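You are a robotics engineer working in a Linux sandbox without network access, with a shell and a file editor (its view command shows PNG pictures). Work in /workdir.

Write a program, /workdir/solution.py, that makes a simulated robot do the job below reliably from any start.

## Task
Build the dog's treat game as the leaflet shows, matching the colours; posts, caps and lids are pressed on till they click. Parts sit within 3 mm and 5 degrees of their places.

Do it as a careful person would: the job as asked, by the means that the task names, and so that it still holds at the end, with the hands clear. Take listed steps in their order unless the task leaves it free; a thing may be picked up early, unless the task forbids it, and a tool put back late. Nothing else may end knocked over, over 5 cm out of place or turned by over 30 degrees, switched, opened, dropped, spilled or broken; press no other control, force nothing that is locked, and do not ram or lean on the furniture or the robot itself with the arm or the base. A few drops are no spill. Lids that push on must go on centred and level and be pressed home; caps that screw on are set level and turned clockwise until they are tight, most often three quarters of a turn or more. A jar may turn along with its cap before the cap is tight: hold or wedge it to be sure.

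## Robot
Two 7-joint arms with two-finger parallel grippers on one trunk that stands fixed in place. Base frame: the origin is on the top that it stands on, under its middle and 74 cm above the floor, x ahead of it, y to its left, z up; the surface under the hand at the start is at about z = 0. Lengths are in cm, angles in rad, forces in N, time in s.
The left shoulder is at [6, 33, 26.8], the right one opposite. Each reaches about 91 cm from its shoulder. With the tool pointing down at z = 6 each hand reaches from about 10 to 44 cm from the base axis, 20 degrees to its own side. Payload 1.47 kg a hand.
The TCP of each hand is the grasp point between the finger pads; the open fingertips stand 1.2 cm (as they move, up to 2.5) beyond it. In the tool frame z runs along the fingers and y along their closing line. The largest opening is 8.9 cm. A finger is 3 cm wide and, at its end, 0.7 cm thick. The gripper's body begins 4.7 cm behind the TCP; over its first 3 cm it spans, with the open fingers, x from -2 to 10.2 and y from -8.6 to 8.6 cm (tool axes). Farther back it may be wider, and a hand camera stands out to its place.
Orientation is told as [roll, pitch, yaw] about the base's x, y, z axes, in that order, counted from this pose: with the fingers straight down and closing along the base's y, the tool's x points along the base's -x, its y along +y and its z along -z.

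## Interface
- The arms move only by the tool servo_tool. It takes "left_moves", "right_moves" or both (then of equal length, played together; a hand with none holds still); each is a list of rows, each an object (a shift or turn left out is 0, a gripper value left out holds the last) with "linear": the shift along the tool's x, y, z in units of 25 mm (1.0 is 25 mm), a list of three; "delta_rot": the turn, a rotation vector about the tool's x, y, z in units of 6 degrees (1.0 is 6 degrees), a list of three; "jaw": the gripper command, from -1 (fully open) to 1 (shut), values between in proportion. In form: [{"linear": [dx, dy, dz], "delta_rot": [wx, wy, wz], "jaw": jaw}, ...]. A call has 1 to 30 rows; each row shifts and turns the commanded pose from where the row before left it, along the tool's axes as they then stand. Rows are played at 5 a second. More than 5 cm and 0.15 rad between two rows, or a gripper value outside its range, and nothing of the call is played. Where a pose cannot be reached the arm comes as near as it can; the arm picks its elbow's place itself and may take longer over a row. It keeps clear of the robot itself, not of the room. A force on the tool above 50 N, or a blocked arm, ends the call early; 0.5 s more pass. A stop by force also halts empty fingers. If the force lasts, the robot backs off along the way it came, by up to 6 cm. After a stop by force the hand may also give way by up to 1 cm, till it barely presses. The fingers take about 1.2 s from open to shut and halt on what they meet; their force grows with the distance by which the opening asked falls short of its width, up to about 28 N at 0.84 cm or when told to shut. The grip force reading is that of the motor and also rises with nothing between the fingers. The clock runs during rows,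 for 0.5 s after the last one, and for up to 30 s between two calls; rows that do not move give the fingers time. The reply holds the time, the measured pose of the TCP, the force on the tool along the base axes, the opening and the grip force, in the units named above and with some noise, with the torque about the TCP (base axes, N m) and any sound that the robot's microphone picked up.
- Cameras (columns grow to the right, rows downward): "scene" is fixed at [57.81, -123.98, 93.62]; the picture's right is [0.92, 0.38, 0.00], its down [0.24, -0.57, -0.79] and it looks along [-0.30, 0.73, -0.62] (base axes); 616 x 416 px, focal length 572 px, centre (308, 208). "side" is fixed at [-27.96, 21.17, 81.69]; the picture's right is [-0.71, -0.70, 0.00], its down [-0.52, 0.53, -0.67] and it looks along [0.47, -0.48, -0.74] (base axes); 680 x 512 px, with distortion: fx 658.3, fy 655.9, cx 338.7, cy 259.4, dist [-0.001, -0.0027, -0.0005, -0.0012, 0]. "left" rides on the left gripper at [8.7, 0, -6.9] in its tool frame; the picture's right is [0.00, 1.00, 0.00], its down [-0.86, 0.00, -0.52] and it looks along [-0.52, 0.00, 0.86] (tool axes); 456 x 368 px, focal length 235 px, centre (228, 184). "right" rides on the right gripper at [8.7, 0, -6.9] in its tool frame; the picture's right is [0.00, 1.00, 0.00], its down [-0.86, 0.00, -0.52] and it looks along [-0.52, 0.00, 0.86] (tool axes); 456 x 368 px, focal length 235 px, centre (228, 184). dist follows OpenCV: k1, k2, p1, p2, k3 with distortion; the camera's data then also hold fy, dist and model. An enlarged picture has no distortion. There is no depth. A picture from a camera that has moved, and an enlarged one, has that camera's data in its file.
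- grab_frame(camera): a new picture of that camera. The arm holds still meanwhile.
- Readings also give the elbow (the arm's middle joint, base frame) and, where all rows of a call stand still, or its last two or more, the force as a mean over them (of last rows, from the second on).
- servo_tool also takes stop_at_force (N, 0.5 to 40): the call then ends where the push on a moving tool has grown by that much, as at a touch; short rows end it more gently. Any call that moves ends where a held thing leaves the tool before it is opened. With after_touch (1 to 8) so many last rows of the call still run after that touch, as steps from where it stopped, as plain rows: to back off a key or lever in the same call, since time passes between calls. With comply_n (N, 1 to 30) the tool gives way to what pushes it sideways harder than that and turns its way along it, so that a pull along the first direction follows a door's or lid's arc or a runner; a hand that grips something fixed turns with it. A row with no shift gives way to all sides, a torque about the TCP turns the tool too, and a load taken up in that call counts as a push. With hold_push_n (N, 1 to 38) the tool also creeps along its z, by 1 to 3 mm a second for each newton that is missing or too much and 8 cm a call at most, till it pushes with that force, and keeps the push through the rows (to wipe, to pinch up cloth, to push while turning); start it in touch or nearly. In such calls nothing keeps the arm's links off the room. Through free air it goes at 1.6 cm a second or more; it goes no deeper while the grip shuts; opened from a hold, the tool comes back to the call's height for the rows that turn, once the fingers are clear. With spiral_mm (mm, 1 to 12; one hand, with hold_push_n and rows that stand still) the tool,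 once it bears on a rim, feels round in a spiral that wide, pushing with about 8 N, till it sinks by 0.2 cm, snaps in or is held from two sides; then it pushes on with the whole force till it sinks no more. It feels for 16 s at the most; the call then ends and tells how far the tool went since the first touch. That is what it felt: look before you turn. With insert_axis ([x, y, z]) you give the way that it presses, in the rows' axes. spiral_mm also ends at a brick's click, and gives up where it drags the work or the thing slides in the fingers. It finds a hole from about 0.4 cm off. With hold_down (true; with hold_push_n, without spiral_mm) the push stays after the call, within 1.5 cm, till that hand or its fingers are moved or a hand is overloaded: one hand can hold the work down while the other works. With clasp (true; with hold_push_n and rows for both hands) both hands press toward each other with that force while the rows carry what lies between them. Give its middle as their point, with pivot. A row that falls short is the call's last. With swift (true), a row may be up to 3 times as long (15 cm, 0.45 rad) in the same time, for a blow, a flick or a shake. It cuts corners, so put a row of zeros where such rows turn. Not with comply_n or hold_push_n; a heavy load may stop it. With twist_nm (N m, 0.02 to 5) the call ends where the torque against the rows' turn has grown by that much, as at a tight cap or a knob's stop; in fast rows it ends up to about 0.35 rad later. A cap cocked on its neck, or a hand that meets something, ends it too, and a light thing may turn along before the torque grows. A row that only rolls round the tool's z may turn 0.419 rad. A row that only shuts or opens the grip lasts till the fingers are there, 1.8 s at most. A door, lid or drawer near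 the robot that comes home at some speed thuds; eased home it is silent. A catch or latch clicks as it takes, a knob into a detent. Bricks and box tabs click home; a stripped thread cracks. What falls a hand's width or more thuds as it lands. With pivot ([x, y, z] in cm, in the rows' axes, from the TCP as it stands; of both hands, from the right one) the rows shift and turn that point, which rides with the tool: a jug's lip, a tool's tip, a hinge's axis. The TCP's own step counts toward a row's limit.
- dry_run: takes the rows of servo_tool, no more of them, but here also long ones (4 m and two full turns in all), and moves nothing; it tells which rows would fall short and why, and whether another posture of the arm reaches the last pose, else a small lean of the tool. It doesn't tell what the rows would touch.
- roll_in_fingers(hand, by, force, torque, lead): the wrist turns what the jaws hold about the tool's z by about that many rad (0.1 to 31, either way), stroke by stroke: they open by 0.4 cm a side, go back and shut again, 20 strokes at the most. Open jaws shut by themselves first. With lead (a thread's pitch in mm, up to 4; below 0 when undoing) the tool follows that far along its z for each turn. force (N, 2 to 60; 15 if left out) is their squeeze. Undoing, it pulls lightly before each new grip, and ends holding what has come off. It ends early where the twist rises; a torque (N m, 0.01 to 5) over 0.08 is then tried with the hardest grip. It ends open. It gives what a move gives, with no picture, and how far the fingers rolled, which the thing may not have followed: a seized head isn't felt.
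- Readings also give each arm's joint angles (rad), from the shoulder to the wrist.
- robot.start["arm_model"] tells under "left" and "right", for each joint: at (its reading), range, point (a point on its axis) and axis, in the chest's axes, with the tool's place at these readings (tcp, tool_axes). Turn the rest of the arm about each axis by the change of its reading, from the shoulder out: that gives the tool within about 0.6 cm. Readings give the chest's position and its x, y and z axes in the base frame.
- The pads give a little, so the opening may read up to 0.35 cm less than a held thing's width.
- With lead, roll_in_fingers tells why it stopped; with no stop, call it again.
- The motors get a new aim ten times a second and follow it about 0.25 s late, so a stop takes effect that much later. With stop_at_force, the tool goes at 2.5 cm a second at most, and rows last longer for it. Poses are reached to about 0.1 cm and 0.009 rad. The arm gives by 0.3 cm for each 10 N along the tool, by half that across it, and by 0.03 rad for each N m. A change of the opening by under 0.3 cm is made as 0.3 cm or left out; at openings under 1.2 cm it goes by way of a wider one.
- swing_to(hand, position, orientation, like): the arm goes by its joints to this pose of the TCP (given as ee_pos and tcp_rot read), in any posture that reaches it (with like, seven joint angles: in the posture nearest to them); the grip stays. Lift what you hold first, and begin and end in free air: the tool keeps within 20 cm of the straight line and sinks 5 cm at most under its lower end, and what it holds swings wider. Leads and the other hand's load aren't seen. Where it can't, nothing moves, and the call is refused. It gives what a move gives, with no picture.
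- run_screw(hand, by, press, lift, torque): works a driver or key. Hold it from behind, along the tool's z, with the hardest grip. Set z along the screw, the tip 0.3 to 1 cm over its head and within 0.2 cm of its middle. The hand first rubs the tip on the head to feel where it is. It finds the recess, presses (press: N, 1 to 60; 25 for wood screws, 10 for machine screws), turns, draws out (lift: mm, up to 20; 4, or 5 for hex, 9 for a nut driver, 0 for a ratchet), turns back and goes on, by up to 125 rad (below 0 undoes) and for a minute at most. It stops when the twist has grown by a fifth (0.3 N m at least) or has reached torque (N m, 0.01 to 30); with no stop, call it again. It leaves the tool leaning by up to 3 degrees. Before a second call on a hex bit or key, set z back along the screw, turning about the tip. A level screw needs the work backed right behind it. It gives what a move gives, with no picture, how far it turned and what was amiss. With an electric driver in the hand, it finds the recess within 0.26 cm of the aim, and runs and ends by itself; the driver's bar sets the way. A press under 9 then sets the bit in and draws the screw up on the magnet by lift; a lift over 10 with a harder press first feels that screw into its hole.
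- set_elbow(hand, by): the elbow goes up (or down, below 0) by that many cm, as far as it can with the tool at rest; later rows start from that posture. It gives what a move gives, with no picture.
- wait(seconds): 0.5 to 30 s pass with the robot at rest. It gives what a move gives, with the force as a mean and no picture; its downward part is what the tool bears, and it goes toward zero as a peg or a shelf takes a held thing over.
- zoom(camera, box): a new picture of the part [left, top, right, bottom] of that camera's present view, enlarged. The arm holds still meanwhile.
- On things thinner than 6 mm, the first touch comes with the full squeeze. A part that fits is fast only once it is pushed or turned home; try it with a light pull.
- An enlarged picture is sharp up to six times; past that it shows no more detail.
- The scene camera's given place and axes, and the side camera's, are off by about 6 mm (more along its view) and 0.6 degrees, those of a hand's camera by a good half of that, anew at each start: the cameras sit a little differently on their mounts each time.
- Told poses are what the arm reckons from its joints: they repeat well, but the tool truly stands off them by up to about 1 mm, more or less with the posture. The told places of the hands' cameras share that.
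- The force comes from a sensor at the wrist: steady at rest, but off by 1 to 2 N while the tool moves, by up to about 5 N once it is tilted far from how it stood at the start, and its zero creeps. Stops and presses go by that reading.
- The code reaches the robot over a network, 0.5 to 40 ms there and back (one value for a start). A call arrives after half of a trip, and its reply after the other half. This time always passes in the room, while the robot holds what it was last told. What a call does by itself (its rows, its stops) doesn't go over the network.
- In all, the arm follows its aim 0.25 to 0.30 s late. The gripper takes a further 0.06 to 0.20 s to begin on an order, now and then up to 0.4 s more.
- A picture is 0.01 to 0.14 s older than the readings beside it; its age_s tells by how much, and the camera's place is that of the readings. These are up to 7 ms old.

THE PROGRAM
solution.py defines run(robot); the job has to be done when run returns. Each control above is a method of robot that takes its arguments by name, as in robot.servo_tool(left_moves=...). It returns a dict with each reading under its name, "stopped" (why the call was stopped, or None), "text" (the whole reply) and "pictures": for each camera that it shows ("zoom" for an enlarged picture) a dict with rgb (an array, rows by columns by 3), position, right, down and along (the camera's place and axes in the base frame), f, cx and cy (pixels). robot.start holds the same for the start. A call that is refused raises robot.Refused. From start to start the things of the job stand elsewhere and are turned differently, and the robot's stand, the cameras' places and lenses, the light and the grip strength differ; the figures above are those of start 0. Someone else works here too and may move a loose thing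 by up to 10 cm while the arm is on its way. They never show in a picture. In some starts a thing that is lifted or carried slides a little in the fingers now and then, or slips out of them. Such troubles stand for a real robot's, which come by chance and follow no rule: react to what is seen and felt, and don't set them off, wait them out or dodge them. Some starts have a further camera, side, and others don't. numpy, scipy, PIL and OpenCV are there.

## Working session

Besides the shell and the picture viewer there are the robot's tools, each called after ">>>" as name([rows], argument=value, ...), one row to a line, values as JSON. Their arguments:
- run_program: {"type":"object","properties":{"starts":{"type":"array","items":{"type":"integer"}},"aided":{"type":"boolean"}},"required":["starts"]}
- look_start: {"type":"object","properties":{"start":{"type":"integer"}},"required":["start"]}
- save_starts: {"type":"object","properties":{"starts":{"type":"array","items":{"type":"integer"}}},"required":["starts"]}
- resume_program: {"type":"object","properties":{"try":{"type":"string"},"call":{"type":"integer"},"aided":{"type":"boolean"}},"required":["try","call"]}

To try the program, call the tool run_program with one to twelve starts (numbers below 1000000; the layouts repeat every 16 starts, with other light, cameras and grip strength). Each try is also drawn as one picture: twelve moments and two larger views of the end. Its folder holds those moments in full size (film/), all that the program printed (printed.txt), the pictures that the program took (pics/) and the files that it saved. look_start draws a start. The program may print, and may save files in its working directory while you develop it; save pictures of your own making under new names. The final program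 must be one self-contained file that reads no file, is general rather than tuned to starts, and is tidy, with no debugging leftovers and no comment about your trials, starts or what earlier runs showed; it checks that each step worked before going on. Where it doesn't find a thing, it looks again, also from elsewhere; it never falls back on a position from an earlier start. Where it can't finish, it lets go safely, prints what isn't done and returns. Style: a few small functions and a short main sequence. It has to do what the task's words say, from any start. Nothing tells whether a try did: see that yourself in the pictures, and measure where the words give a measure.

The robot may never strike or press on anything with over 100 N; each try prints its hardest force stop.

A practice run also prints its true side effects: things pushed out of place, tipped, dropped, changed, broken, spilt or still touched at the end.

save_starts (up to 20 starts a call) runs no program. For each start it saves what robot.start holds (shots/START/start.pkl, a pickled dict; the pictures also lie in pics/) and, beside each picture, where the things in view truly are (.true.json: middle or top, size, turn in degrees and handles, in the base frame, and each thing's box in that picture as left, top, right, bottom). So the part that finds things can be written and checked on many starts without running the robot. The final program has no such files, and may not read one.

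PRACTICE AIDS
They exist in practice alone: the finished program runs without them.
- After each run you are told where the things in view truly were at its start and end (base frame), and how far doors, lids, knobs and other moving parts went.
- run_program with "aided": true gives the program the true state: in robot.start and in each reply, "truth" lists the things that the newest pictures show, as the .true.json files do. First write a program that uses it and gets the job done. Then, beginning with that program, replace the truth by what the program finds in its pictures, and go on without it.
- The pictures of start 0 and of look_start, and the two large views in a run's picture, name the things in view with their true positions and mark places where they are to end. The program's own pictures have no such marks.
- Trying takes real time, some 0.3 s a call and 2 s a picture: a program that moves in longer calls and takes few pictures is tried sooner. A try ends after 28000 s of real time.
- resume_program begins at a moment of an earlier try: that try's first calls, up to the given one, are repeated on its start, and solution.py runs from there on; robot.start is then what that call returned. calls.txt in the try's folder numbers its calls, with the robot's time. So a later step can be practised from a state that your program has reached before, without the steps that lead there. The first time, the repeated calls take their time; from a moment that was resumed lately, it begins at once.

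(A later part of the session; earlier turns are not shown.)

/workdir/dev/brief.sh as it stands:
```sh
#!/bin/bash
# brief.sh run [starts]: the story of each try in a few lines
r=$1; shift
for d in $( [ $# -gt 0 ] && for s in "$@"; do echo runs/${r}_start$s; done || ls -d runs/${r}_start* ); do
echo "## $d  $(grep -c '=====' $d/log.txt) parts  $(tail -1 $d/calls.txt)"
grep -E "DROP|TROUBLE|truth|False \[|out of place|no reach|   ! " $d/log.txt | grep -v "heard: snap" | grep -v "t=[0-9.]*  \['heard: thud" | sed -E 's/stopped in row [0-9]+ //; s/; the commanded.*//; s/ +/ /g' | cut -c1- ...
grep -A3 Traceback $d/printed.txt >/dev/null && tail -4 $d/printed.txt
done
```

>>> run_program(starts=[0,3,7,9,12,14], aided=true)

```text
start 0: the program ran to its end; ended at 1161 s after 741 calls; force stops 0; side effects: none; picture: runs/017_start0/film.png
truly, at the start (base frame, cm): treat game board middle [27.2, -27.0, 1.4], turned -91.0 degrees; green cup middle [33.1, -47.0, 2.3], turned 82.0 degrees; green cup middle [32.3, -54.8, 2.3], turned 71.0 degrees; green cup middle [23.0, -58.8, 2.3], turned 129.0 degrees; treat tube middle [22.1, -48.7, 5.0], turned -74.0 degrees; treat tube middle [8.7, -62.0, 5.0], turned -79.0 degrees; red post middle [11.9, 0.7, 6.0], turned -62.0 degrees; red post cap middle [26.6, 15.2, 1.0], turned -108.0 degrees; yellow post middle [22.6, 8.8, 6.0], turned -110.0 degrees; yellow post cap middle [21.0, 0.0, 1.0], turned -88.0 degrees; blue post middle [15.1, -4.7, 6.0], turned -101.0 degrees; blue post cap middle [40.0, -9.6, 1.0], turned -117.0 degrees; orange lid middle [30.3, -7.6, 0.8], turned 99.0 degrees; orange lid middle [45.2, -0.3, 0.8], turned 118.0 degrees; leaflet middle [61.7, -22.0, 13.3], turned -88.0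 degrees
truly, at the end (base frame, cm): treat game board middle [27.4, -27.1, 1.4], turned -90.0 degrees; green cup middle [23.2, -36.8, 4.2], turned 34.0 degrees; green cup middle [23.2, -27.1, 4.2], turned -90.0 degrees; green cup middle [23.2, -17.6, 4.2], turned -19.0 degrees; treat tube middle [31.5, -22.3, 9.1], turned 90.0 degrees; treat tube middle [31.5, -31.9, 9.1], turned 90.0 degrees; red post middle [31.4, -17.5, 6.9], turned -90.0 degrees; red post cap middle [31.4, -17.5, 12.7], turned -90.0 degrees; yellow post middle [31.4, -27.1, 6.9], turned -90.0 degrees; yellow post cap middle [31.4, -27.1, 12.8], turned 0.0 degrees; blue post middle [31.4, -36.7, 6.9], turned 90.0 degrees; blue post cap middle [31.4, -36.7, 12.7], turned -180.0 degrees; orange lid middle [31.5, -31.9, 13.8], turned 168.0 degrees; orange lid middle [31.5, -22.3, 13.8], turned 171.0 degrees
yellow post: test drop
red cap: test drop
blue cap: test drop
blue cap: it slipped out of the fingers
green cup: it slipped out of the fingers

start 3: the program ran to its end; ended at 776 s after 544 calls; force stops 0; side effects: none; picture: runs/017_start3/film.png
truly, at the start (base frame, cm): treat game board middle [45.2, -0.8, 1.4], turned -178.0 degrees; green cup middle [22.8, -10.5, 2.3], turned 19.0 degrees; green cup middle [20.9, -0.6, 2.3], turned 19.0 degrees; green cup middle [5.1, 9.0, 2.3], turned -20.0 degrees; treat tube middle [22.2, 13.1, 5.0], turned 158.0 degrees; treat tube middle [12.1, 20.8, 5.0], turned 178.0 degrees; red post middle [69.6, 23.4, 6.0], turned -176.0 degrees; red post cap middle [71.7, 12.4, 1.0], turned -146.0 degrees; yellow post middle [79.2, 10.2, 6.0], turned 150.0 degrees; yellow post cap middle [79.0, 3.6, 1.0], turned 159.0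 degrees; blue post middle [61.4, 17.6, 6.0], turned 154.0 degrees; blue post cap middle [65.3, 5.8, 1.0], turned 179.0 degrees; orange lid middle [69.0, -0.8, 0.8], turned -6.0 degrees; orange lid middle [79.7, -6.1, 0.8], turned -12.0 degrees; leaflet middle [55.3, -25.9, 13.3], turned -167.0 degrees
truly, at the end (base frame, cm): treat game board middle [45.3, -0.8, 1.4], turned -178.0 degrees; green cup middle [22.8, -10.5, 2.3], turned 19.0 degrees; green cup middle [21.0, -0.9, 2.3], turned 20.0 degrees; green cup middle [5.1, 9.0, 2.3], turned -20.0 degrees; treat tube middle [16.1, 2.4, 2.2], turned 108.0 degrees; treat tube middle [12.1, 20.8, 5.0], turned 178.0 degrees; red post middle [55.0, -4.4, 6.9], turned -178.0 degrees; red post cap middle [71.7, 12.4, 1.0], turned -146.0 degrees; yellow post middle [45.4, -4.8, 6.9], turned -178.0 degrees; yellow post cap middle [79.0, 3.6, 1.0], turned 159.0 degrees; blue post middle [35.8, -5.1, 6.9], turned -178.0 degrees; blue post cap middle [65.3, 5.8, 1.0], turned 179.0 degrees; orange lid middle [69.0, -0.8, 0.8], turned -6.0 degrees; orange lid middle [79.7, -6.1, 0.8], turned -12.0 degrees
blue post: test drop
tube: test drop
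tube: no hand can move it
tube: no hand can move it
tube: no hand can move it
tube: no hand can move it
tube: no hand can move it
tube: no hand can move it
tube: no hand can move it

start 7: the program ran to its end; ended at 917 s after 573 calls; force stops 0; side effects: none; picture: runs/017_start7/film.png
truly, at the start (base frame, cm): treat game board middle [24.6, -23.3, 1.4], turned -103.0 degrees; green cup middle [33.8, -45.8, 2.3], turned 106.0 degrees; green cup middle [22.3, -47.2, 2.3], turned 97.0 degrees; green cup middle [39.9, -58.5, 2.3], turned 108.0 degrees; treat tube middle [14.1, -49.5, 5.0], turned -105.0 degrees; treat tube middle [21.9, -62.7, 5.0], turned -78.0 degrees; red post middle [12.3, 11.4, 6.0], turned -73.0 degrees; red post cap middle [23.7, 15.0, 1.0], turned -122.0 degrees; yellow post middle [11.7, 2.5, 6.0], turned -120.0 degrees; yellow post cap middle [41.4, -5.9, 1.0], turned -70.0 degrees; blue post middle [21.4, -2.9, 6.0], turned -90.0 degrees; blue post cap middle [29.1, -0.6, 1.0], turned -88.0 degrees; orange lid middle [43.2, 2.1, 0.8], turned 85.0 degrees; orange lid middle [33.4, 10.6, 0.8], turned 118.0 degrees; leaflet middle [59.7, -24.2, 13.3], turned -93.0 degrees
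truly, at the end (base frame, cm): treat game board middle [24.7, -23.2, 1.4], turned -103.0 degrees; green cup middle [33.8, -45.8, 2.3], turned 106.0 degrees; green cup middle [22.3, -47.2, 2.3], turned 97.0 degrees; green cup middle [39.9, -58.5, 2.3], turned 108.0 degrees; treat tube middle [29.8, -19.4, 9.1], turned 77.0 degrees; treat tube middle [27.6, -28.7, 9.1], turned 76.0 degrees; red post middle [30.8, -14.8, 6.9], turned -103.0 degrees; red post cap middle [30.8, -14.8, 12.7], turned -103.0 degrees; yellow post middle [28.6, -24.1, 6.9], turned -104.0 degrees; yellow post cap middle [10.6, 2.1, 1.0], turned -8.0 degrees; blue post middle [26.4, -33.5, 6.9], turned -103.0 degrees; blue post cap middle [29.1, -0.6, 1.0], turned -88.0 degrees; orange lid middle [43.2, 2.1, 0.8], turned 85.0 degrees; orange lid middle [33.4, 10.6, 0.8], turned 118.0 degrees
red cap: test drop
red cap: it slipped out of the fingers
yellow cap: it is not where it was
yellow cap: test drop
yellow cap: the right hand fell short of its aim
yellow cap: the right hand fell short of its aim
yellow cap: the right hand fell short of its aim
yellow cap: the right hand fell short of its aim
yellow cap: the right hand fell short of its aim
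yellow cap: the right hand fell short of its aim

start 9: the program ran to its end; ended at 275 s after 164 calls; force stops 0; side effects: none; picture: runs/017_start9/film.png
truly, at the start (base frame, cm): treat game board middle [30.5, -23.7, 1.4], turned -65.0 degrees; green cup middle [35.3, -45.9, 2.3], turned 59.0 degrees; green cup middle [42.7, -54.3, 2.3], turned 80.0 degrees; green cup middle [40.4, -64.8, 2.3], turned 73.0 degrees; treat tube middle [20.0, -48.1, 5.0], turned -56.0 degrees; treat tube middle [21.4, -62.2, 5.0], turned -77.0 degrees; red post middle [9.9, 0.2, 6.0], turned -96.0 degrees; red post cap middle [19.6, 15.5, 1.0], turned -74.0 degrees; yellow post middle [11.4, 5.5, 6.0], turned -101.0 degrees; yellow post cap middle [22.1, 9.0, 1.0], turned -86.0 degrees; blue post middle [11.4, -11.7, 6.0], turned -68.0 degrees; blue post cap middle [15.6, -2.6, 1.0], turned -88.0 degrees; orange lid middle [37.4, -0.4, 0.8], turned 92.0 degrees; orange lid middle [46.2, 1.2, 0.8], turned 77.0 degrees; leaflet middle [62.1, -24.0, 13.3], turned -90.0 degrees
truly, at the end (base frame, cm): treat game board middle [30.5, -23.7, 1.4], turned -65.0 degrees; green cup middle [35.3, -45.9, 2.3], turned 59.0 degrees; green cup middle [42.7, -54.3, 2.3], turned 80.0 degrees; green cup middle [40.4, -64.8, 2.3], turned 73.0 degrees; treat tube middle [20.0, -48.1, 5.0], turned -56.0 degrees; treat tube middle [21.4, -62.2, 5.0], turned -77.0 degrees; red post middle [8.0, -9.5, 1.5], turned -150.0 degrees; red post cap middle [19.6, 15.5, 1.0], turned -74.0 degrees; yellow post middle [11.4, 5.5, 6.0], turned -101.0 degrees; yellow post cap middle [22.1, 9.0, 1.0], turned -86.0 degrees; blue post middle [11.9, -12.3, 6.0], turned -64.0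 degrees; blue post cap middle [15.6, -2.6, 1.0], turned -88.0 degrees; orange lid middle [37.4, -0.4, 0.8], turned 92.0 degrees; orange lid middle [46.2, 1.2, 0.8], turned 77.0 degrees
red post: test drop
red post: the right hand fell short of its aim
red post: the right hand fell short of its aim
red post: the right hand fell short of its aim
red post: the right hand fell short of its aim
red post: the right hand fell short of its aim
red post: the right hand fell short of its aim
red post: the right hand fell short of its aim

start 12: the program ran to its end; ended at 398 s after 261 calls; force stops 0; side effects: none; picture: runs/017_start12/film.png
truly, at the start (base frame, cm): treat game board middle [24.1, -23.1, 1.4], turned -79.0 degrees; green cup middle [30.7, -44.8, 2.3], turned 97.0 degrees; green cup middle [31.8, -56.4, 2.3], turned 90.0 degrees; green cup middle [42.1, -64.8, 2.3], turned 105.0 degrees; treat tube middle [21.9, -48.2, 5.0], turned -98.0 degrees; treat tube middle [13.6, -63.8, 5.0], turned -114.0 degrees; red post middle [10.1, 0.3, 6.0], turned -111.0 degrees; red post cap middle [24.1, 13.1, 1.0], turned -93.0 degrees; yellow post middle [17.0, 8.7, 6.0], turned -114.0 degrees; yellow post cap middle [29.3, 3.2, 1.0], turned -63.0 degrees; blue post middle [17.6, -0.8, 6.0], turned -77.0 degrees; blue post cap middle [39.2, -9.8, 1.0], turned -109.0 degrees; orange lid middle [47.8, -3.0, 0.8], turned 78.0 degrees; orange lid middle [37.2, 14.5, 0.8], turned 83.0 degrees; leaflet middle [56.4, -37.3, 13.3], turned -107.0 degrees
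truly, at the end (base frame, cm): treat game board middle [24.1, -23.1, 1.4], turned -79.0 degrees; green cup middle [30.7, -44.8, 2.3], turned 97.0 degrees; green cup middle [31.8, -56.4, 2.3], turned 90.0 degrees; green cup middle [42.1, -64.8, 2.3], turned 105.0 degrees; treat tube middle [21.9, -48.2, 5.0], turned -98.0 degrees; treat tube middle [13.6, -63.8, 5.0], turned -114.0 degrees; red post middle [26.3, -12.9, 6.9], turned -79.0 degrees; red post cap middle [24.1, 13.1, 1.0], turned -93.0 degrees; yellow post middle [20.5, 17.4, 1.5], turned 76.0 degrees; yellow post cap middle [29.3, 3.2, 1.0], turned -63.0 degrees; blue post middle [17.6, -0.8, 6.0], turned -77.0 degrees; blue post cap middle [39.2, -9.8, 1.0], turned -109.0 degrees; orange lid middle [47.8, -3.0, 0.8], turned 78.0 degrees; orange lid middle [37.2, 14.5, 0.8], turned 83.0 degrees
yellow post: test drop
yellow post: the right hand fell short of its aim
yellow post: the right hand fell short of its aim
yellow post: the right hand fell short of its aim
yellow post: the right hand fell short of its aim
yellow post: the right hand fell short of its aim
yellow post: the right hand fell short of its aim
yellow post: the right hand fell short of its aim

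start 14: the program ran to its end; ended at 467 s after 282 calls; force stops 0; side effects: none; picture: runs/017_start14/film.png
truly, at the start (base frame, cm): treat game board middle [24.0, -26.5, 1.4], turned -92.0 degrees; green cup middle [38.2, -35.4, 2.3], turned 62.0 degrees; green cup middle [39.3, -44.3, 2.3], turned 94.0 degrees; green cup middle [33.6, -66.3, 2.3], turned 117.0 degrees; treat tube middle [16.7, -48.6, 5.0], turned -58.0 degrees; treat tube middle [14.0, -62.6, 5.0], turned -85.0 degrees; red post middle [12.4, 9.9, 6.0], turned -83.0 degrees; red post cap middle [21.5, 11.0, 1.0], turned -113.0 degrees; yellow post middle [9.3, -6.2, 6.0], turned -61.0 degrees; yellow post cap middle [41.3, -6.8, 1.0], turned -77.0 degrees; blue post middle [15.0, -7.2, 6.0], turned -61.0 degrees; blue post cap middle [22.6, -6.9, 1.0], turned -103.0 degrees; orange lid middle [37.5, 2.9, 0.8], turned 98.0 degrees; orange lid middle [46.2, 9.8, 0.8], turned 105.0 degrees; leaflet middle [59.2, -32.8, 13.3], turned -83.0 degrees
truly, at the end (base frame, cm): treat game board middle [24.0, -26.5, 1.4], turned -92.0 degrees; green cup middle [38.2, -35.4, 2.3], turned 62.0 degrees; green cup middle [39.3, -44.3, 2.3], turned 94.0 degrees; green cup middle [33.6, -66.3, 2.3], turned 117.0 degrees; treat tube middle [16.7, -48.6, 5.0], turned -58.0 degrees; treat tube middle [14.0, -62.6, 5.0], turned -85.0 degrees; red post middle [53.6, 2.4, 1.5], turned 37.0 degrees; red post cap middle [21.5, 11.0, 1.0], turned -113.0 degrees; yellow post middle [9.3, -6.2, 6.0], turned -61.0 degrees; yellow post cap middle [41.3, -6.8, 1.0], turned -77.0 degrees; blue post middle [15.0, -7.2, 6.0], turned -61.0 degrees; blue post cap middle [22.6, -6.9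, 1.0], turned -103.0 degrees; orange lid middle [37.5, 2.9, 0.8], turned 98.0 degrees; orange lid middle [46.2, 9.8, 0.8], turned 105.0 degrees; leaflet middle [59.2, -32.8, 13.3], turned -83.0 degrees
red post: test drop
red post: the left hand fell short of its aim
red post: the left hand fell short of its aim
red post: the left hand fell short of its aim
red post: the left hand fell short of its aim
red post: the left hand fell short of its aim
red post: the left hand fell short of its aim
red post: the left hand fell short of its aim
```

```bash
cd /workdir; dev/brief.sh 017 0 7; for s in 9 12 14; do echo == $s; grep -n -A14 DROP runs/017_start$s/log.txt | grep -v search | cut -c1-170; done
```

```text
## runs/017_start0  13 parts  741 1161.3 s servo_tool
DROP yellow post 13 [ 33.31 -14.62 28.56]
TROUBLE yellow post test drop
 truth yellow post [-0.08 0.01 0.05] 90 90
plan yellow post right 8.91 False [43.89 0.91 2.93 0.68 -0.19 0.23] [55. 0.96 11.05 -0. -0. -1.27]
plan yellow post right 10.23 False [43.94 0.92 3.02 0.68 -0.19 0.23] [55. 0.96 11.06 -0. -0. -1.26]
DROP red cap 12 [32.99 -3.92 21.39]
TROUBLE red cap test drop
 truth red post cap [-0.05 0.04 0.08] 0 1
DROP blue cap 23 [ 34.09 -33.41 21.81]
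TROUBLE blue cap test drop
 truth blue post cap [ 0.64 -2.11 -1.22] 81 178
plan blue cap right 32.29 False [34.01 -0.08 3.11 0.31 -0.19 0.48] [49. -0.96 2.64 -0. -0. -1.05]
plan blue cap right 32.07 False [33.99 -0.08 3.03 0.32 -0.16 0.49] [49. -0.96 2.64 0. -0. -1.05]
 ! t=688.3 (right hand): the held thing left the tool
TROUBLE blue cap it slipped out of the fingers
 truth blue post cap [-0.03 0.07 0.07] 180 179
plan blue cap right 32.06 False [46.08 -0.27 3.07 -2.41 0.36 -0.37] [49. -0.96 2.64 -0. -0. -1.05]
plan blue cap right 31.83 False [46.12 -0.27 3.02 -2.41 0.35 -0.39] [49. -0.96 2.64 -0. -0. -1.05]
plan blue cap right 18.67 False [52.7 -0.96 2.97 -0.01 -0. 0.52] [49. -0.96 2.65 -0. -0. -1.05]
plan blue cap right 18.50 False [52.57 -0.96 2.96 0. -0. 0.52] [49. -0.96 2.65 -0. -0. -1.05]
 ! t=1004.9 (right hand): the held thing left the tool
TROUBLE green cup it slipped out of the fingers
 truth green cup [-0.05 0.06 -0.14] 0 1
out of place []
## runs/017_start7  7 parts  573 917.3 s servo_tool
DROP red cap 20 [ 30.73 -14.79 21.86]
TROUBLE red cap test drop
 truth red post [0.6 0.36 5.08] 0 175
 truth red post cap [-0.02 -0. -0.08] 166 166
plan red cap right 34.55 False [17.73 0.69 5.42 1.73 -0.51 -0.08] [49. 1.28 2.64 -0. -0. -1.05]
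plan red cap right 34.53 False [17.76 0.68 5.43 1.73 -0.51 -0.08] [49. 1.28 2.64 -0. -0. -1.05]
 ! t=454.6 (right hand): the held thing left the tool
TROUBLE red cap it slipped out of the fingers
 truth red post cap [ 0.01 -0.11 -0.04] 180 178
no reach right 30.90 [53.93 1.29 3.08 1.56 -0.52 0. ] [49. 1.28 2.64 -0. -0. -1.05]
no reach right 30.95 [53.93 1.29 3.08 1.56 -0.52 0. ] [55. 1.28 2.64 -0. -0. -1.05]
plan red cap right 30.99 False [53.93 1.27 3.12 -1.56 0.52 0. ] [49. 1.28 2.64 -0. -0. -1.05]
no reach right 30.79 [53.95 1.29 2.96 1.56 -0.52 0. ] [49. 1.28 2.64 -0. -0. -1.05]
no reach right 30.85 [53.95 1.29 2.96 1.56 -0.52 0. ] [55. 1.28 2.64 -0. -0. -1.05]
plan red cap right 31.23 False [53.95 1.27 3.01 -1.56 0.52 0. ] [49. 1.28 2.64 -0. -0. -1.05]
plan red cap right 12.26 False [52.84 1.28 3.02 -0. -0. 0.52] [49. 1.28 2.71 -0. -0. -1.01]
plan red cap right 11.98 False [52.68 1.28 2.89 -0. -0. 0.52] [49. 1.28 2.7 -0. -0. -1.01]
TROUBLE yellow cap it is not where it was
 truth yellow post cap [-0.02 -0.06 -0.02] 0 1
DROP yellow cap 3 [36. -0.07 20.79]
TROUBLE yellow cap test drop
 truth yellow post cap [-0.07 -0.12 -0.02] 90 90
plan yellow cap right 33.54 False [48.03 0.86 2.95 -0.45 -0.27 -0.53] [49. 1.28 2.98 -0. -0. -0.6 ]
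plan yellow cap right 33.86 False [48.06 0.87 2.88 -0.47 -0.28 -0.53] [49. 1.28 2.98 -0. -0. -0.6 ]
plan yellow cap right 11.86 False [51.11 1.28 2.99 -0. 0.01 0.52] [49. 1.28 2.65 -0. -0. -1.05]
plan yellow cap right 14.06 False [47.31 1.28 2.6 -0. 0. -1.05] [36. 1.44 3.02 0. -0. 0.52]
plan yellow cap right 14.12 False [47.34 1.28 2.52 0.01 0.01 -1.05] [36. 1.44 3.03 0. -0. 0.52]
TROUBLE yellow cap the right hand fell short of its aim
== 9
45:DROP red post 2 [10.03  0.27 25.74]
46-TROUBLE red post test drop
47-fit#4 t=119.5 board 0.90 [ 30.55 -23.71   1.46] -65.62
50-TROUBLE red post the right hand fell short of its aim
51-fit#5 t=143.0 board 0.91 [ 30.55 -23.68   1.47] -65.62
54-TROUBLE red post the right hand fell short of its aim
55-fit#6 t=166.3 board 0.91 [ 30.54 -23.68   1.48] -65.61
58-TROUBLE red post the right hand fell short of its aim
59-fit#7 t=189.8 board 0.90 [ 30.55 -23.69   1.46] -65.61
== 12
73:DROP yellow post 0 [17.03  8.68 20.16]
74-TROUBLE yellow post test drop
75-fit#10 t=175.2 board 0.92 [ 24.22 -23.13   1.45] -79.15
80-orient yellow post [ 0.01  0.36  0.02 -0.12]
81-fit#11 t=191.3 yellow post 0.96 [20.57 17.36  1.59] 118.98 [18.43 11.75  1.6 ][ 53.46  77.92 -53.77]
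82-    truth yellow post [ 0.07 -0.04  0.09] 90 90
83-error yellow post [-40.45   0.04  -5.14] [-25.06 -87.37 -24.77]
84-no reach right 12.47 [57.46  1.28  2.92 -0.08  0.02  0.3 ] [55.    1.44 11.04 -0.   -0.   -1.27]
85-no reach right 12.49 [57.46  1.28  2.92 -0.08  0.02  0.3 ] [55.    1.44 11.05 -0.   -0.   -1.27]
86-plan yellow post right 14.31 False [57.46  1.28  2.92 -0.08  0.02  0.3 ] [55.   -0.96 11.04 -0.   -0.   -1.27]
87-TROUBLE yellow post the right hand fell short of its aim
== 14
48:DROP red post 5 [16.27  7.2  28.57]
49-TROUBLE red post test drop
50-fit#4 t=123.3 board 0.74 [ 23.85 -26.48   1.54] -91.56
55-orient red post [ 0.02  0.37  0.03 -0.13]
56-fit#5 t=139.6 red post 0.92 [19.87  1.97  1.57] -73.79 [15.48  6.05  1.64][-33.02  84.85  34.09]
57-    truth red post [-0.03 -0.03  0.07] 90 91
58-error red post [18.73  8.75 -5.23] [ 38.15 -85.25  37.97]
59-no reach right 25.60 [36.24  1.08  2.76  1.31 -0.   -0.01] [42.    1.6   2.75 -0.   -0.   -0.  ]
60-no reach right 25.92 [36.24  1.08  2.76  1.31 -0.   -0.01] [49.    1.6   2.75 -0.   -0.   -0.  ]
61-no reach right 25.93 [36.24  1.08  2.76 -1.83 -0.   -0.01] [42.    1.6   2.75 -0.   -0.   -0.  ]
62-no reach right 26.25 [36.24  1.08  2.76 -1.83 -0.   -0.01] [49.    1.6   2.75 -0.   -0.   -0.  ]
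```

```bash
cd /workdir && show(){ awk -v a=$2 -v b=$3 '{t=substr($1,3)+0} t>=a && t<=b' runs/017_start$1/moves.txt | sed -E 's/F=\[[^]]*\] //' | cut -c1-${4:-330}; }; echo 9; show 9 120 135 | head -4; echo 12; show 12 191 206| head -6; echo 14; grep -v "search\|no reach" runs/017_start14/log.txt | sed -n '/DROP/,$p' | sed -n 7,26p | cut -c1-160; echo 7; grep -B3 -m1 "TROUBLE yellow cap the right" runs/017_start7/log.txt | cut -c1-170; tail -22 runs/017_start7/moves.txt | sed -E 's/F=\[[^]]*\] //' | cut -c1-150 | head -12; echo 3; sed -n '/DROP tube/,$p' runs/017_start3/log.txt | grep -v search | head -12 | cut -c1-150
```

```text
9
t=123.8 right p=[10.61, 4.89, 36.06] gap=0.0 q=[1.009, -0.445, 0.34, 2.089, 0.161, 1.368, -0.154] el=[0.19, -38.9, 55.4]  []
t=124.9 right p=[10.66, 4.88, 36.07] gap=0.0 q=[1.007, -0.445, 0.34, 2.089, 0.161, 1.368, -0.154] el=[0.19, -38.9, 55.4]  []
t=129.0 right p=[22.78, -2.01, 35.95] gap=0.0 q=[0.824, -0.415, 0.192, 2.058, 0.079, 1.508, -0.075] el=[0.39, -37.51, 55.7]  []
t=130.1 right p=[22.76, -2.0, 35.96] gap=0.0 q=[0.826, -0.415, 0.194, 2.058, 0.077, 1.508, -0.073] el=[0.39, -37.6, 55.68]  []
12
t=191.3 right p=[3.55, 11.4, 35.88] gap=0.0 q=[0.904, -0.562, 0.576, 2.25, 0.433, 0.955, -0.319] el=[-3.6, -40.61, 53.9]  []
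t=196.1 right p=[3.55, 11.4, 35.87] gap=4.99 q=[0.904, -0.562, 0.576, 2.25, 0.433, 0.953, -0.319] el=[-3.6, -40.61, 53.9]  []
t=197.5 right p=[9.29, 16.91, 34.6] gap=4.99 q=[0.702, -0.115, 0.756, 1.847, 0.098, 1.19, -0.047] el=[4.0, -29.98, 56.3]  []
t=199.5 right p=[9.35, 16.87, 34.56] gap=4.99 q=[0.702, -0.117, 0.752, 1.848, 0.099, 1.192, -0.049] el=[4.0, -30.01, 56.42]  []
t=200.6 right p=[9.35, 16.86, 34.56] gap=6.53 q=[0.702, -0.117, 0.754, 1.848, 0.099, 1.192, -0.049] el=[4.0, -30.01, 56.42]  []
t=201.5 right p=[9.35, 16.86, 34.56] gap=6.53 q=[0.702, -0.117, 0.752, 1.848, 0.099, 1.192, -0.049] el=[4.0, -30.01, 56.42]  []
14
error red post [18.73  8.75 -5.23] [ 38.15 -85.25  37.97]
plan red post right 27.25 False [36.24  1.08  2.76  1.31 -0.   -0.01] [55.    0.64  2.75 -0.   -0.   -0.  ]
find red post 0.97 [19.83  2.12  1.68]
find blue cap 0.98 [22.68 -6.93  0.92]
find orange lid 0.99 [37.52  2.99  0.84]
orient red post [ 0.17  0.   -0.07  0.  ]
fit#6 t=148.6 red post 0.96 [19.84  2.12  1.69] -76.36
plan red post right 26.66 False [36.37  1.08  2.88  1.31 -0.   -0.01] [55.    0.64  2.74 -0.   -0.   -0.  ]
last look 0.96 0.03
carry 27.81
set down [-0.01  0.04  0.16] [ 0.94  0.57 -0.32  1.91  0.26  0.7  -0.17]
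plan red post left 13.08 False [54.97 -0.66  2.95 -1.84  0.29 -0.09] [55.   -0.64 11.01 -0.   -0.   -1.29]
TROUBLE red post the left hand fell short of its aim
fit#7 t=209.3 board 0.96 [ 23.79 -26.45   1.44] -91.47
orient red post [ 0.01 -0.11  0.01  0.4 ]
fit#8 t=225.5 red post 0.89 [53.26  2.36  1.9 ] -76.71 [58.09  5.93  1.83][ 105.6    33.04 -105.9 ]
    truth red post [-0.34 -0.04  0.4 ] 90 89
error red post [-19.96  24.72  -5.03] [ 41.77  81.97 -39.32]
plan red post left 10.20 False [54.71 -0.66  2.99 -1.84  0.28 -0.11] [55.   -0.64 11.07 -0.   -0.   -1.26]
TROUBLE red post the left hand fell short of its aim
7
last look 1.00 0.05
carry 33
set down [0.08 0.01 0.02] [ 1.86  0.42 -0.44  2.15  0.18  1.14 -0.14]
TROUBLE yellow cap the right hand fell short of its aim
t=865.0 right p=[24.98, 0.69, 36.03] gap=0.0 q=[1.71, -0.511, -0.494, 2.115, -0.264, 1.335, 0.243] el=[9.9, -42.79, 54.61]  []
t=869.2 right p=[-2.47, 4.69, 35.97] gap=0.0 q=[2.061, -0.438, -0.209, 2.114, -0.103, 1.316, 0.096] el=[10.6, -39.39, 55.49]  []
t=871.2 right p=[-2.46, 4.67, 35.97] gap=0.0 q=[2.061, -0.44, -0.209, 2.114, -0.103, 1.316, 0.096] el=[10.6, -39.39, 55.49]  []
t=872.1 right p=[-2.46, 4.67, 35.97] gap=0.0 q=[2.061, -0.44, -0.209, 2.114, -0.103, 1.316, 0.096] el=[10.6, -39.39, 55.49]  []
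t=872.9 right p=[-2.46, 4.67, 35.97] gap=0.0 q=[2.061, -0.44, -0.209, 2.114, -0.103, 1.316, 0.096] el=[10.6, -39.39, 55.49]  []
t=877.1 right p=[36.81, -17.01, 35.99] gap=0.0 q=[1.428, -0.567, -0.681, 2.032, -0.33, 1.609, 0.353] el=[7.49, -45.59, 53.71]  []
t=878.2 right p=[36.8, -16.97, 35.99] gap=0.0 q=[1.428, -0.565, -0.681, 2.032, -0.33, 1.609, 0.351] el=[7.49, -45.59, 53.71]  []
t=882.7 right p=[10.97, 5.32, 35.91] gap=0.0 q=[1.897, -0.463, -0.353, 2.114, -0.175, 1.323, 0.159] el=[10.49, -40.6, 55.21]  []
t=883.9 right p=[11.01, 5.31, 35.91] gap=0.0 q=[1.897, -0.463, -0.354, 2.114, -0.175, 1.323, 0.159] el=[10.49, -40.6, 55.21]  []
t=888.0 right p=[25.04, 0.89, 36.12] gap=0.0 q=[1.698, -0.497, -0.483, 2.107, -0.26, 1.335, 0.229] el=[9.7, -42.5, 54.79]  []
t=889.2 right p=[25.02, 0.9, 36.12] gap=0.0 q=[1.698, -0.497, -0.483, 2.107, -0.26, 1.335, 0.229] el=[9.7, -42.5, 54.79]  []
t=893.4 right p=[-2.56, 4.9, 36.0] gap=0.0 q=[2.035, -0.433, -0.185, 2.114, -0.098, 1.307, 0.089] el=[10.3, -39.4, 55.61]  []
3
DROP tube 9 [31.8   5.37 27.26]
TROUBLE tube test drop
fit#34 t=601.0 board 0.86 [45.25 -0.79  1.43] -177.89
orient tube [0. 0. 0. 0.]
fit#35 t=618.4 tube 0.66 [16.04  2.37  2.17] -73.94 [20.8   3.83  2.66][-77.3  -47.62  66.21]
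    truth treat tube [-0.06 -0.03 -0.03] 90 96
error tube [-33.87   8.24  -6.36] [ 73.82 -67.36 -48.87]
TROUBLE tube no hand can move it
fit#36 t=629.1 board 0.90 [45.26 -0.78  1.43] -177.85
orient tube [0. 0. 0. 0.]
fit#37 t=644.5 tube 0.64 [16.05  2.37  2.17] -73.94 [20.8   3.83  2.66][-77.7  -47.06  66.77]
    truth treat tube [-0.05 -0.03 -0.03] 90 96
```

```bash
cd /workdir; ls; ls src dev runs | head -80; wc -l src/*.py; cat src/a_geometry.py src/b_kit.py
```

```text
dev
pics
runs
shots
solution.py
src
src_old
src_v1
start0
dev:
a.png
b.png
base.py
brief.sh
build.py
c1.py
c2.py
debug.py
e1.py
e2.py
e3.py
e4.py
e5.py
e6.py
fix0.npy
lib.py
m0.png
m1.png
m1.py
m2.png
m2.py
m3.png
m3.py
m4.py
m5.py
mont.py
sol_012.py
sub.py
summ.py
t1.py
t2.py
t3.py
t4.py
t5.py
t6.py
t6v.py
t7.py
util.py
vis0.py
x1.py
x2.py
x3.py

runs:
002_start3
003_start0
004_start0
006_start0
007_start0
007_start16
008_start0
009_start0
010_start1
010_start10
010_start11
010_start12
010_start2
010_start3
010_start4
010_start5
010_start6
010_start7
010_start8
010_start9
011_start1
011_start4
012_start1
012_start4
013_start1
014_start0
014_start10
014_start14
014_start2
014_start3
014_start5
014_start6
014_start7
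014_start8
014_start9
   80 src/a_geometry.py
  161 src/b_kit.py
  264 src/c_vision.py
  157 src/d_arm.py
  188 src/e_bench.py
  123 src/f_plan.py
  273 src/g_steps.py
 1246 total
"""Builds the dog's treat game: posts, tubes, caps, lids and cups, in the leaflet's order.

Lengths are in cm, angles in rad. A pose is a 4 x 4 matrix.
"""
from dataclasses import dataclass
from functools import lru_cache
from itertools import product

import cv2
import numpy as np
from numpy.linalg import inv, norm
from scipy.optimize import least_squares
from scipy.spatial import ConvexHull
from scipy.spatial.transform import Rotation


# ---------------------------------------------------------------- geometry

def pose(position=(0, 0, 0), turn=(0, 0, 0)):
    """The pose with this position and this rotation vector."""
    T = np.eye(4)
    T[:3, :3], T[:3, 3] = Rotation.from_rotvec(turn).as_matrix(), position
    return T


def shift(x=0., y=0., z=0.):
    return pose((x, y, z))


def turn(x=0., y=0., z=0.):
    return pose(turn=(x, y, z))


def turn_of(T):
    return Rotation.from_matrix(T[:3, :3]).as_rotvec()


def heading_of(direction):
    return np.arctan2(direction[1], direction[0])


def moved(T, points):
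    return np.asarray(points) @ T[:3, :3].T + T[:3, 3]


def wrap(angle):
    return (angle + np.pi) % (2 * np.pi) - np.pi


def box(xs, ys, zs):
    return np.array(list(product(xs, ys, zs)), float)


def lathe(*rings, n=36):
    """Points on circles about z, each given as (radius, height)."""
    a = np.arange(n) * 2 * np.pi / n
    return np.vstack([np.c_[r * np.cos(a), r * np.sin(a), np.full(n, z)] for r, z in rings])


def faces_of(points):
    """The planes that bound the points' convex hull."""
    return np.unique(ConvexHull(points).equations.round(3), axis=0)


def outside(faces, points):
    """How far each point lies outside each plane."""
    return points @ faces[:, :3].T + faces[:, 3]


def hides(faces, eye, points):
    """Whether that convex solid is in the way from the eye to each point."""
    a, b = outside(faces, eye), outside(faces, points)
    crossing = a / (a - b + 1e-12)
    return np.where(a >= b, crossing, 0).max(1) < np.minimum(np.where(a < b, crossing, 1).min(1), 1)


def hand_pose(position, heading, tilt=0.):
    """Fingers down, the camera's side toward heading; tilt leans the fingers that way."""
    return pose(position, (0, 0, heading)) @ turn(x=np.pi) @ turn(y=tilt)



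# ---------------------------------------------------------------- the kit and the hand
# A part's frame has its origin in the middle of its foot, z up and x along its slot or pins.
# The board's x runs along the row of sockets.

SOCKETS = {'red': -9.6, 'yellow': 0., 'blue': 9.6}
SOCKET_ROW, WELL_ROW, BOARD_TOP = 4., -4.2, 2.7


@dataclass
class Kind:
    symmetry: int           # turns about z that leave it the same; 0 for a round one
    width: float = 0.       # between the fingers
    grip: float = 0.        # height down to which the fingertips take it
    seat: float = 0.        # height of its foot in the finished game
    depth: float = 0.       # how far it sinks from the first touch to there
    edge: float = 0.        # from its axis to the edge that goes in first; below 0 if it goes over its mate
    hover: float = 0.       # from this far above, the camera sees it and its place apart
    press_gap: float = 0.   # opening of the fingertips that press it home; 0 if it does not click
    rests: tuple = (0, 90)  # tilts, in degrees, at which it can lie


KINDS = {
    'board': Kind(1),
    'post': Kind(2, 3.0, 9.0, 0.9, 1.8, 2.12, 12., 1.3),
    'tube': Kind(2, 4.4, 7.8, 4.1, 2.65, 0., 7.5, rests=(0, 90, 180)),
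    'cap': Kind(4, 3.8, 0.25, 11.7, 1.2, -2.2, 6.5, 1.3),
    'lid': Kind(0, 5.0, 0.25, 13.05, 1.05, -2.25, 8.5, 2.2),
    'cup': Kind(0, 1.86, 3.3, 1.9, 0.8, 2.5, 11., rests=(0, 115, 180)),
}


@dataclass
class Piece:
    """A convex solid, or a hole in one, whose outline is looked for in the pictures."""
    corners: np.ndarray
    colour: str
    hole: bool = False
    shows: tuple = (True, False)    # whether it shows on a standing thing (True), on a lying one (False)


def square(half, *heights):
    return box((-half, half), (-half, half), heights)


def board_pieces(colour):
    pieces = [Piece(box((-14.5, 14.5), (-8.5, 8.5), (0.3, BOARD_TOP)), colour)]
    for name, x in SOCKETS.items():
        pieces += [Piece(square(half, BOARD_TOP) + (x, SOCKET_ROW, 0), name, hole)
                   for half, hole in ((2.2, False), (1.56, True))]
    return pieces


def tube_pieces(colour):
    bosses = [moved(shift(z=6.5) @ turn(y=side * np.pi / 2), lathe((0.8, 2.15), (0.8, 3.1))) for side in (1, -1)]
    return [Piece(lathe((2.2, 10)), colour, shows=(True,)), Piece(lathe((1.93, 10)), colour, True, shows=(True,)),
            Piece(lathe((2.2, 0), (2.2, 10)), colour, shows=(False,)),
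            Piece(lathe((2.2, 0), (2.2, 0.8)), colour)] + [Piece(boss, colour) for boss in bosses]


SHAPES = {
    'board': board_pieces,
    'post': lambda colour: [Piece(square(1.486, 0.01, 11.99), colour)],
    'tube': tube_pieces,
    'cap': lambda colour: [Piece(square(1.885, 0.01, 1.99), colour)],
    'lid': lambda colour: [Piece(lathe((2.5, 0), (2.5, 1.5)), colour)],
    'cup': lambda colour: [Piece(lathe((2.5, 0), (2.5, 1.2), (1.7, 3.1)), colour),
                           Piece(lathe((0.93, 3), (0.93, 4.6)), colour)],
}


def marks(name):
    """What the outline does not tell: a face's normal, points on a hollow in it and points beside them."""
    if name == 'post':
        cuts = [((0, 0, 1), box((-1.2, -0.9, 0.9, 1.2), [0], [12]))]
        cuts += [((x, 0, 0), box([1.5 * x], [0], (10.4, 10.8, 11.2, 11.6))) for x in (1, -1)]
        return [(normal, np.vstack([cut, cut]), np.vstack([cut + (0, 1, 0), cut - (0, 1, 0)])) for normal, cut in cuts]
    if name == 'cap':
        ring = np.vstack([moved(turn(z=i * np.pi / 2), box([1], (-0.6, 0, 0.6), [0])) for i in range(4)])
        return [((0, 0, -1), 1.3 * ring, 1.72 * ring)]
    return [((0, 0, -1), lathe((1.95, 0)), lathe((2.36, 0)))] if name == 'lid' else []


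class Thing:
    def __init__(self, name, colour, place=None):
        self.name, self.colour, self.kind = name, colour, KINDS[name]
        self.pieces = SHAPES[name](colour)
        self.corners = np.vstack([piece.corners for piece in self.pieces])
        self.middle, self.height = (self.corners.min(0) + self.corners.max(0)) / 2, self.corners[:, 2].max()
        pins = box((-4.5, 4.5), (0,), (6.5,)) if name == 'tube' else self.corners[:0]
        self.faces = faces_of(np.vstack([self.corners, pins]))
        self.place = None if place is None else shift(*place, self.kind.seat)   # on the board
        self.local = self.base = None   # once it is built in, its base is the board and it moves with that
        self.clicked, self.grasps_tried = False, []

    def __str__(self):
        return self.name if self.name in ('board', 'tube') else f'{self.colour} {self.name}'

    @property
    def pose(self):
        return self.base.pose @ self.local if self.base else self.local

    @pose.setter
    def pose(self, T):
        self.local = inv(self.base.pose) @ T if self.base else T

    def rest_on(self, base):
        self.base, self.pose = base, self.pose

    def centre(self):
        return moved(self.pose, self.middle)

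    def upright(self):
        return self.pose[2, 2] > 0.9

    def lowest(self):
        return moved(self.pose, self.corners)[:, 2].min()

    def rests(self):
        """Poses in which it can lie on the table, with its middle over the origin."""
        poses = [turn(x=np.radians(tilt)) @ shift(*-self.middle) for tilt in self.kind.rests]
        return [shift(z=-moved(T, self.corners)[:, 2].min()) @ T for T in poses]

    def hull(self):
        return self.faces @ inv(self.pose)


def parts_in_order():
    sockets = [(colour, (x, SOCKET_ROW)) for colour, x in SOCKETS.items()]
    between = [(x / 2, SOCKET_ROW) for x in SOCKETS.values() if x]
    return ([Thing('post', *socket) for socket in sockets] + [Thing('tube', 'pale', place) for place in between]
            + [Thing('cap', *socket) for socket in sockets] + [Thing('lid', 'orange', place) for place in between]
            + [Thing('cup', 'green', (x, WELL_ROW)) for x in SOCKETS.values()])


def alike(part, T):
    """The poses in which the part would look the same as at T."""
    n = part.kind.symmetry or 12
    return [T @ turn(z=2 * np.pi * i / n) for i in range(n)]


def tip_depth(gap):
    """How far the fingertips stand beyond the TCP."""
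    return np.interp(gap, (1.8, 3.8, 5, 6.5, 8.9), (2.5, 2.4, 2.26, 1.97, 1.2))


def finger_boxes(gap):
    """The fingers as ranges of x, y and z in the tool's frame."""
    y, tip = gap / 2, tip_depth(gap)
    one = [((-1.5, 1.5), (y, y + 0.8), (tip - 1.7, tip)), ((-1.5, 1.5), (y, y + 1.9), (tip - 4.2, tip - 1.7)),
           ((-2, 2), (y, y + 4.2), (-8, tip - 4.7))]
    return one + [(xs, (-ys[1], -ys[0]), zs) for xs, ys, zs in one]


@lru_cache
def hand_points(gap):
    """Points that fill the fingers, the hand's body and its camera."""
    body = [((-6.2, 4), (-6, 6), (-22, -7.7)), ((2, 10.2), (-2.2, 2.2), (-13, -4.7))]
    return np.vstack([box(*(np.linspace(a, b, min(5, int((b - a) / 0.9) + 2)) for a, b in ranges))
                      for ranges in finger_boxes(gap) + body])
```

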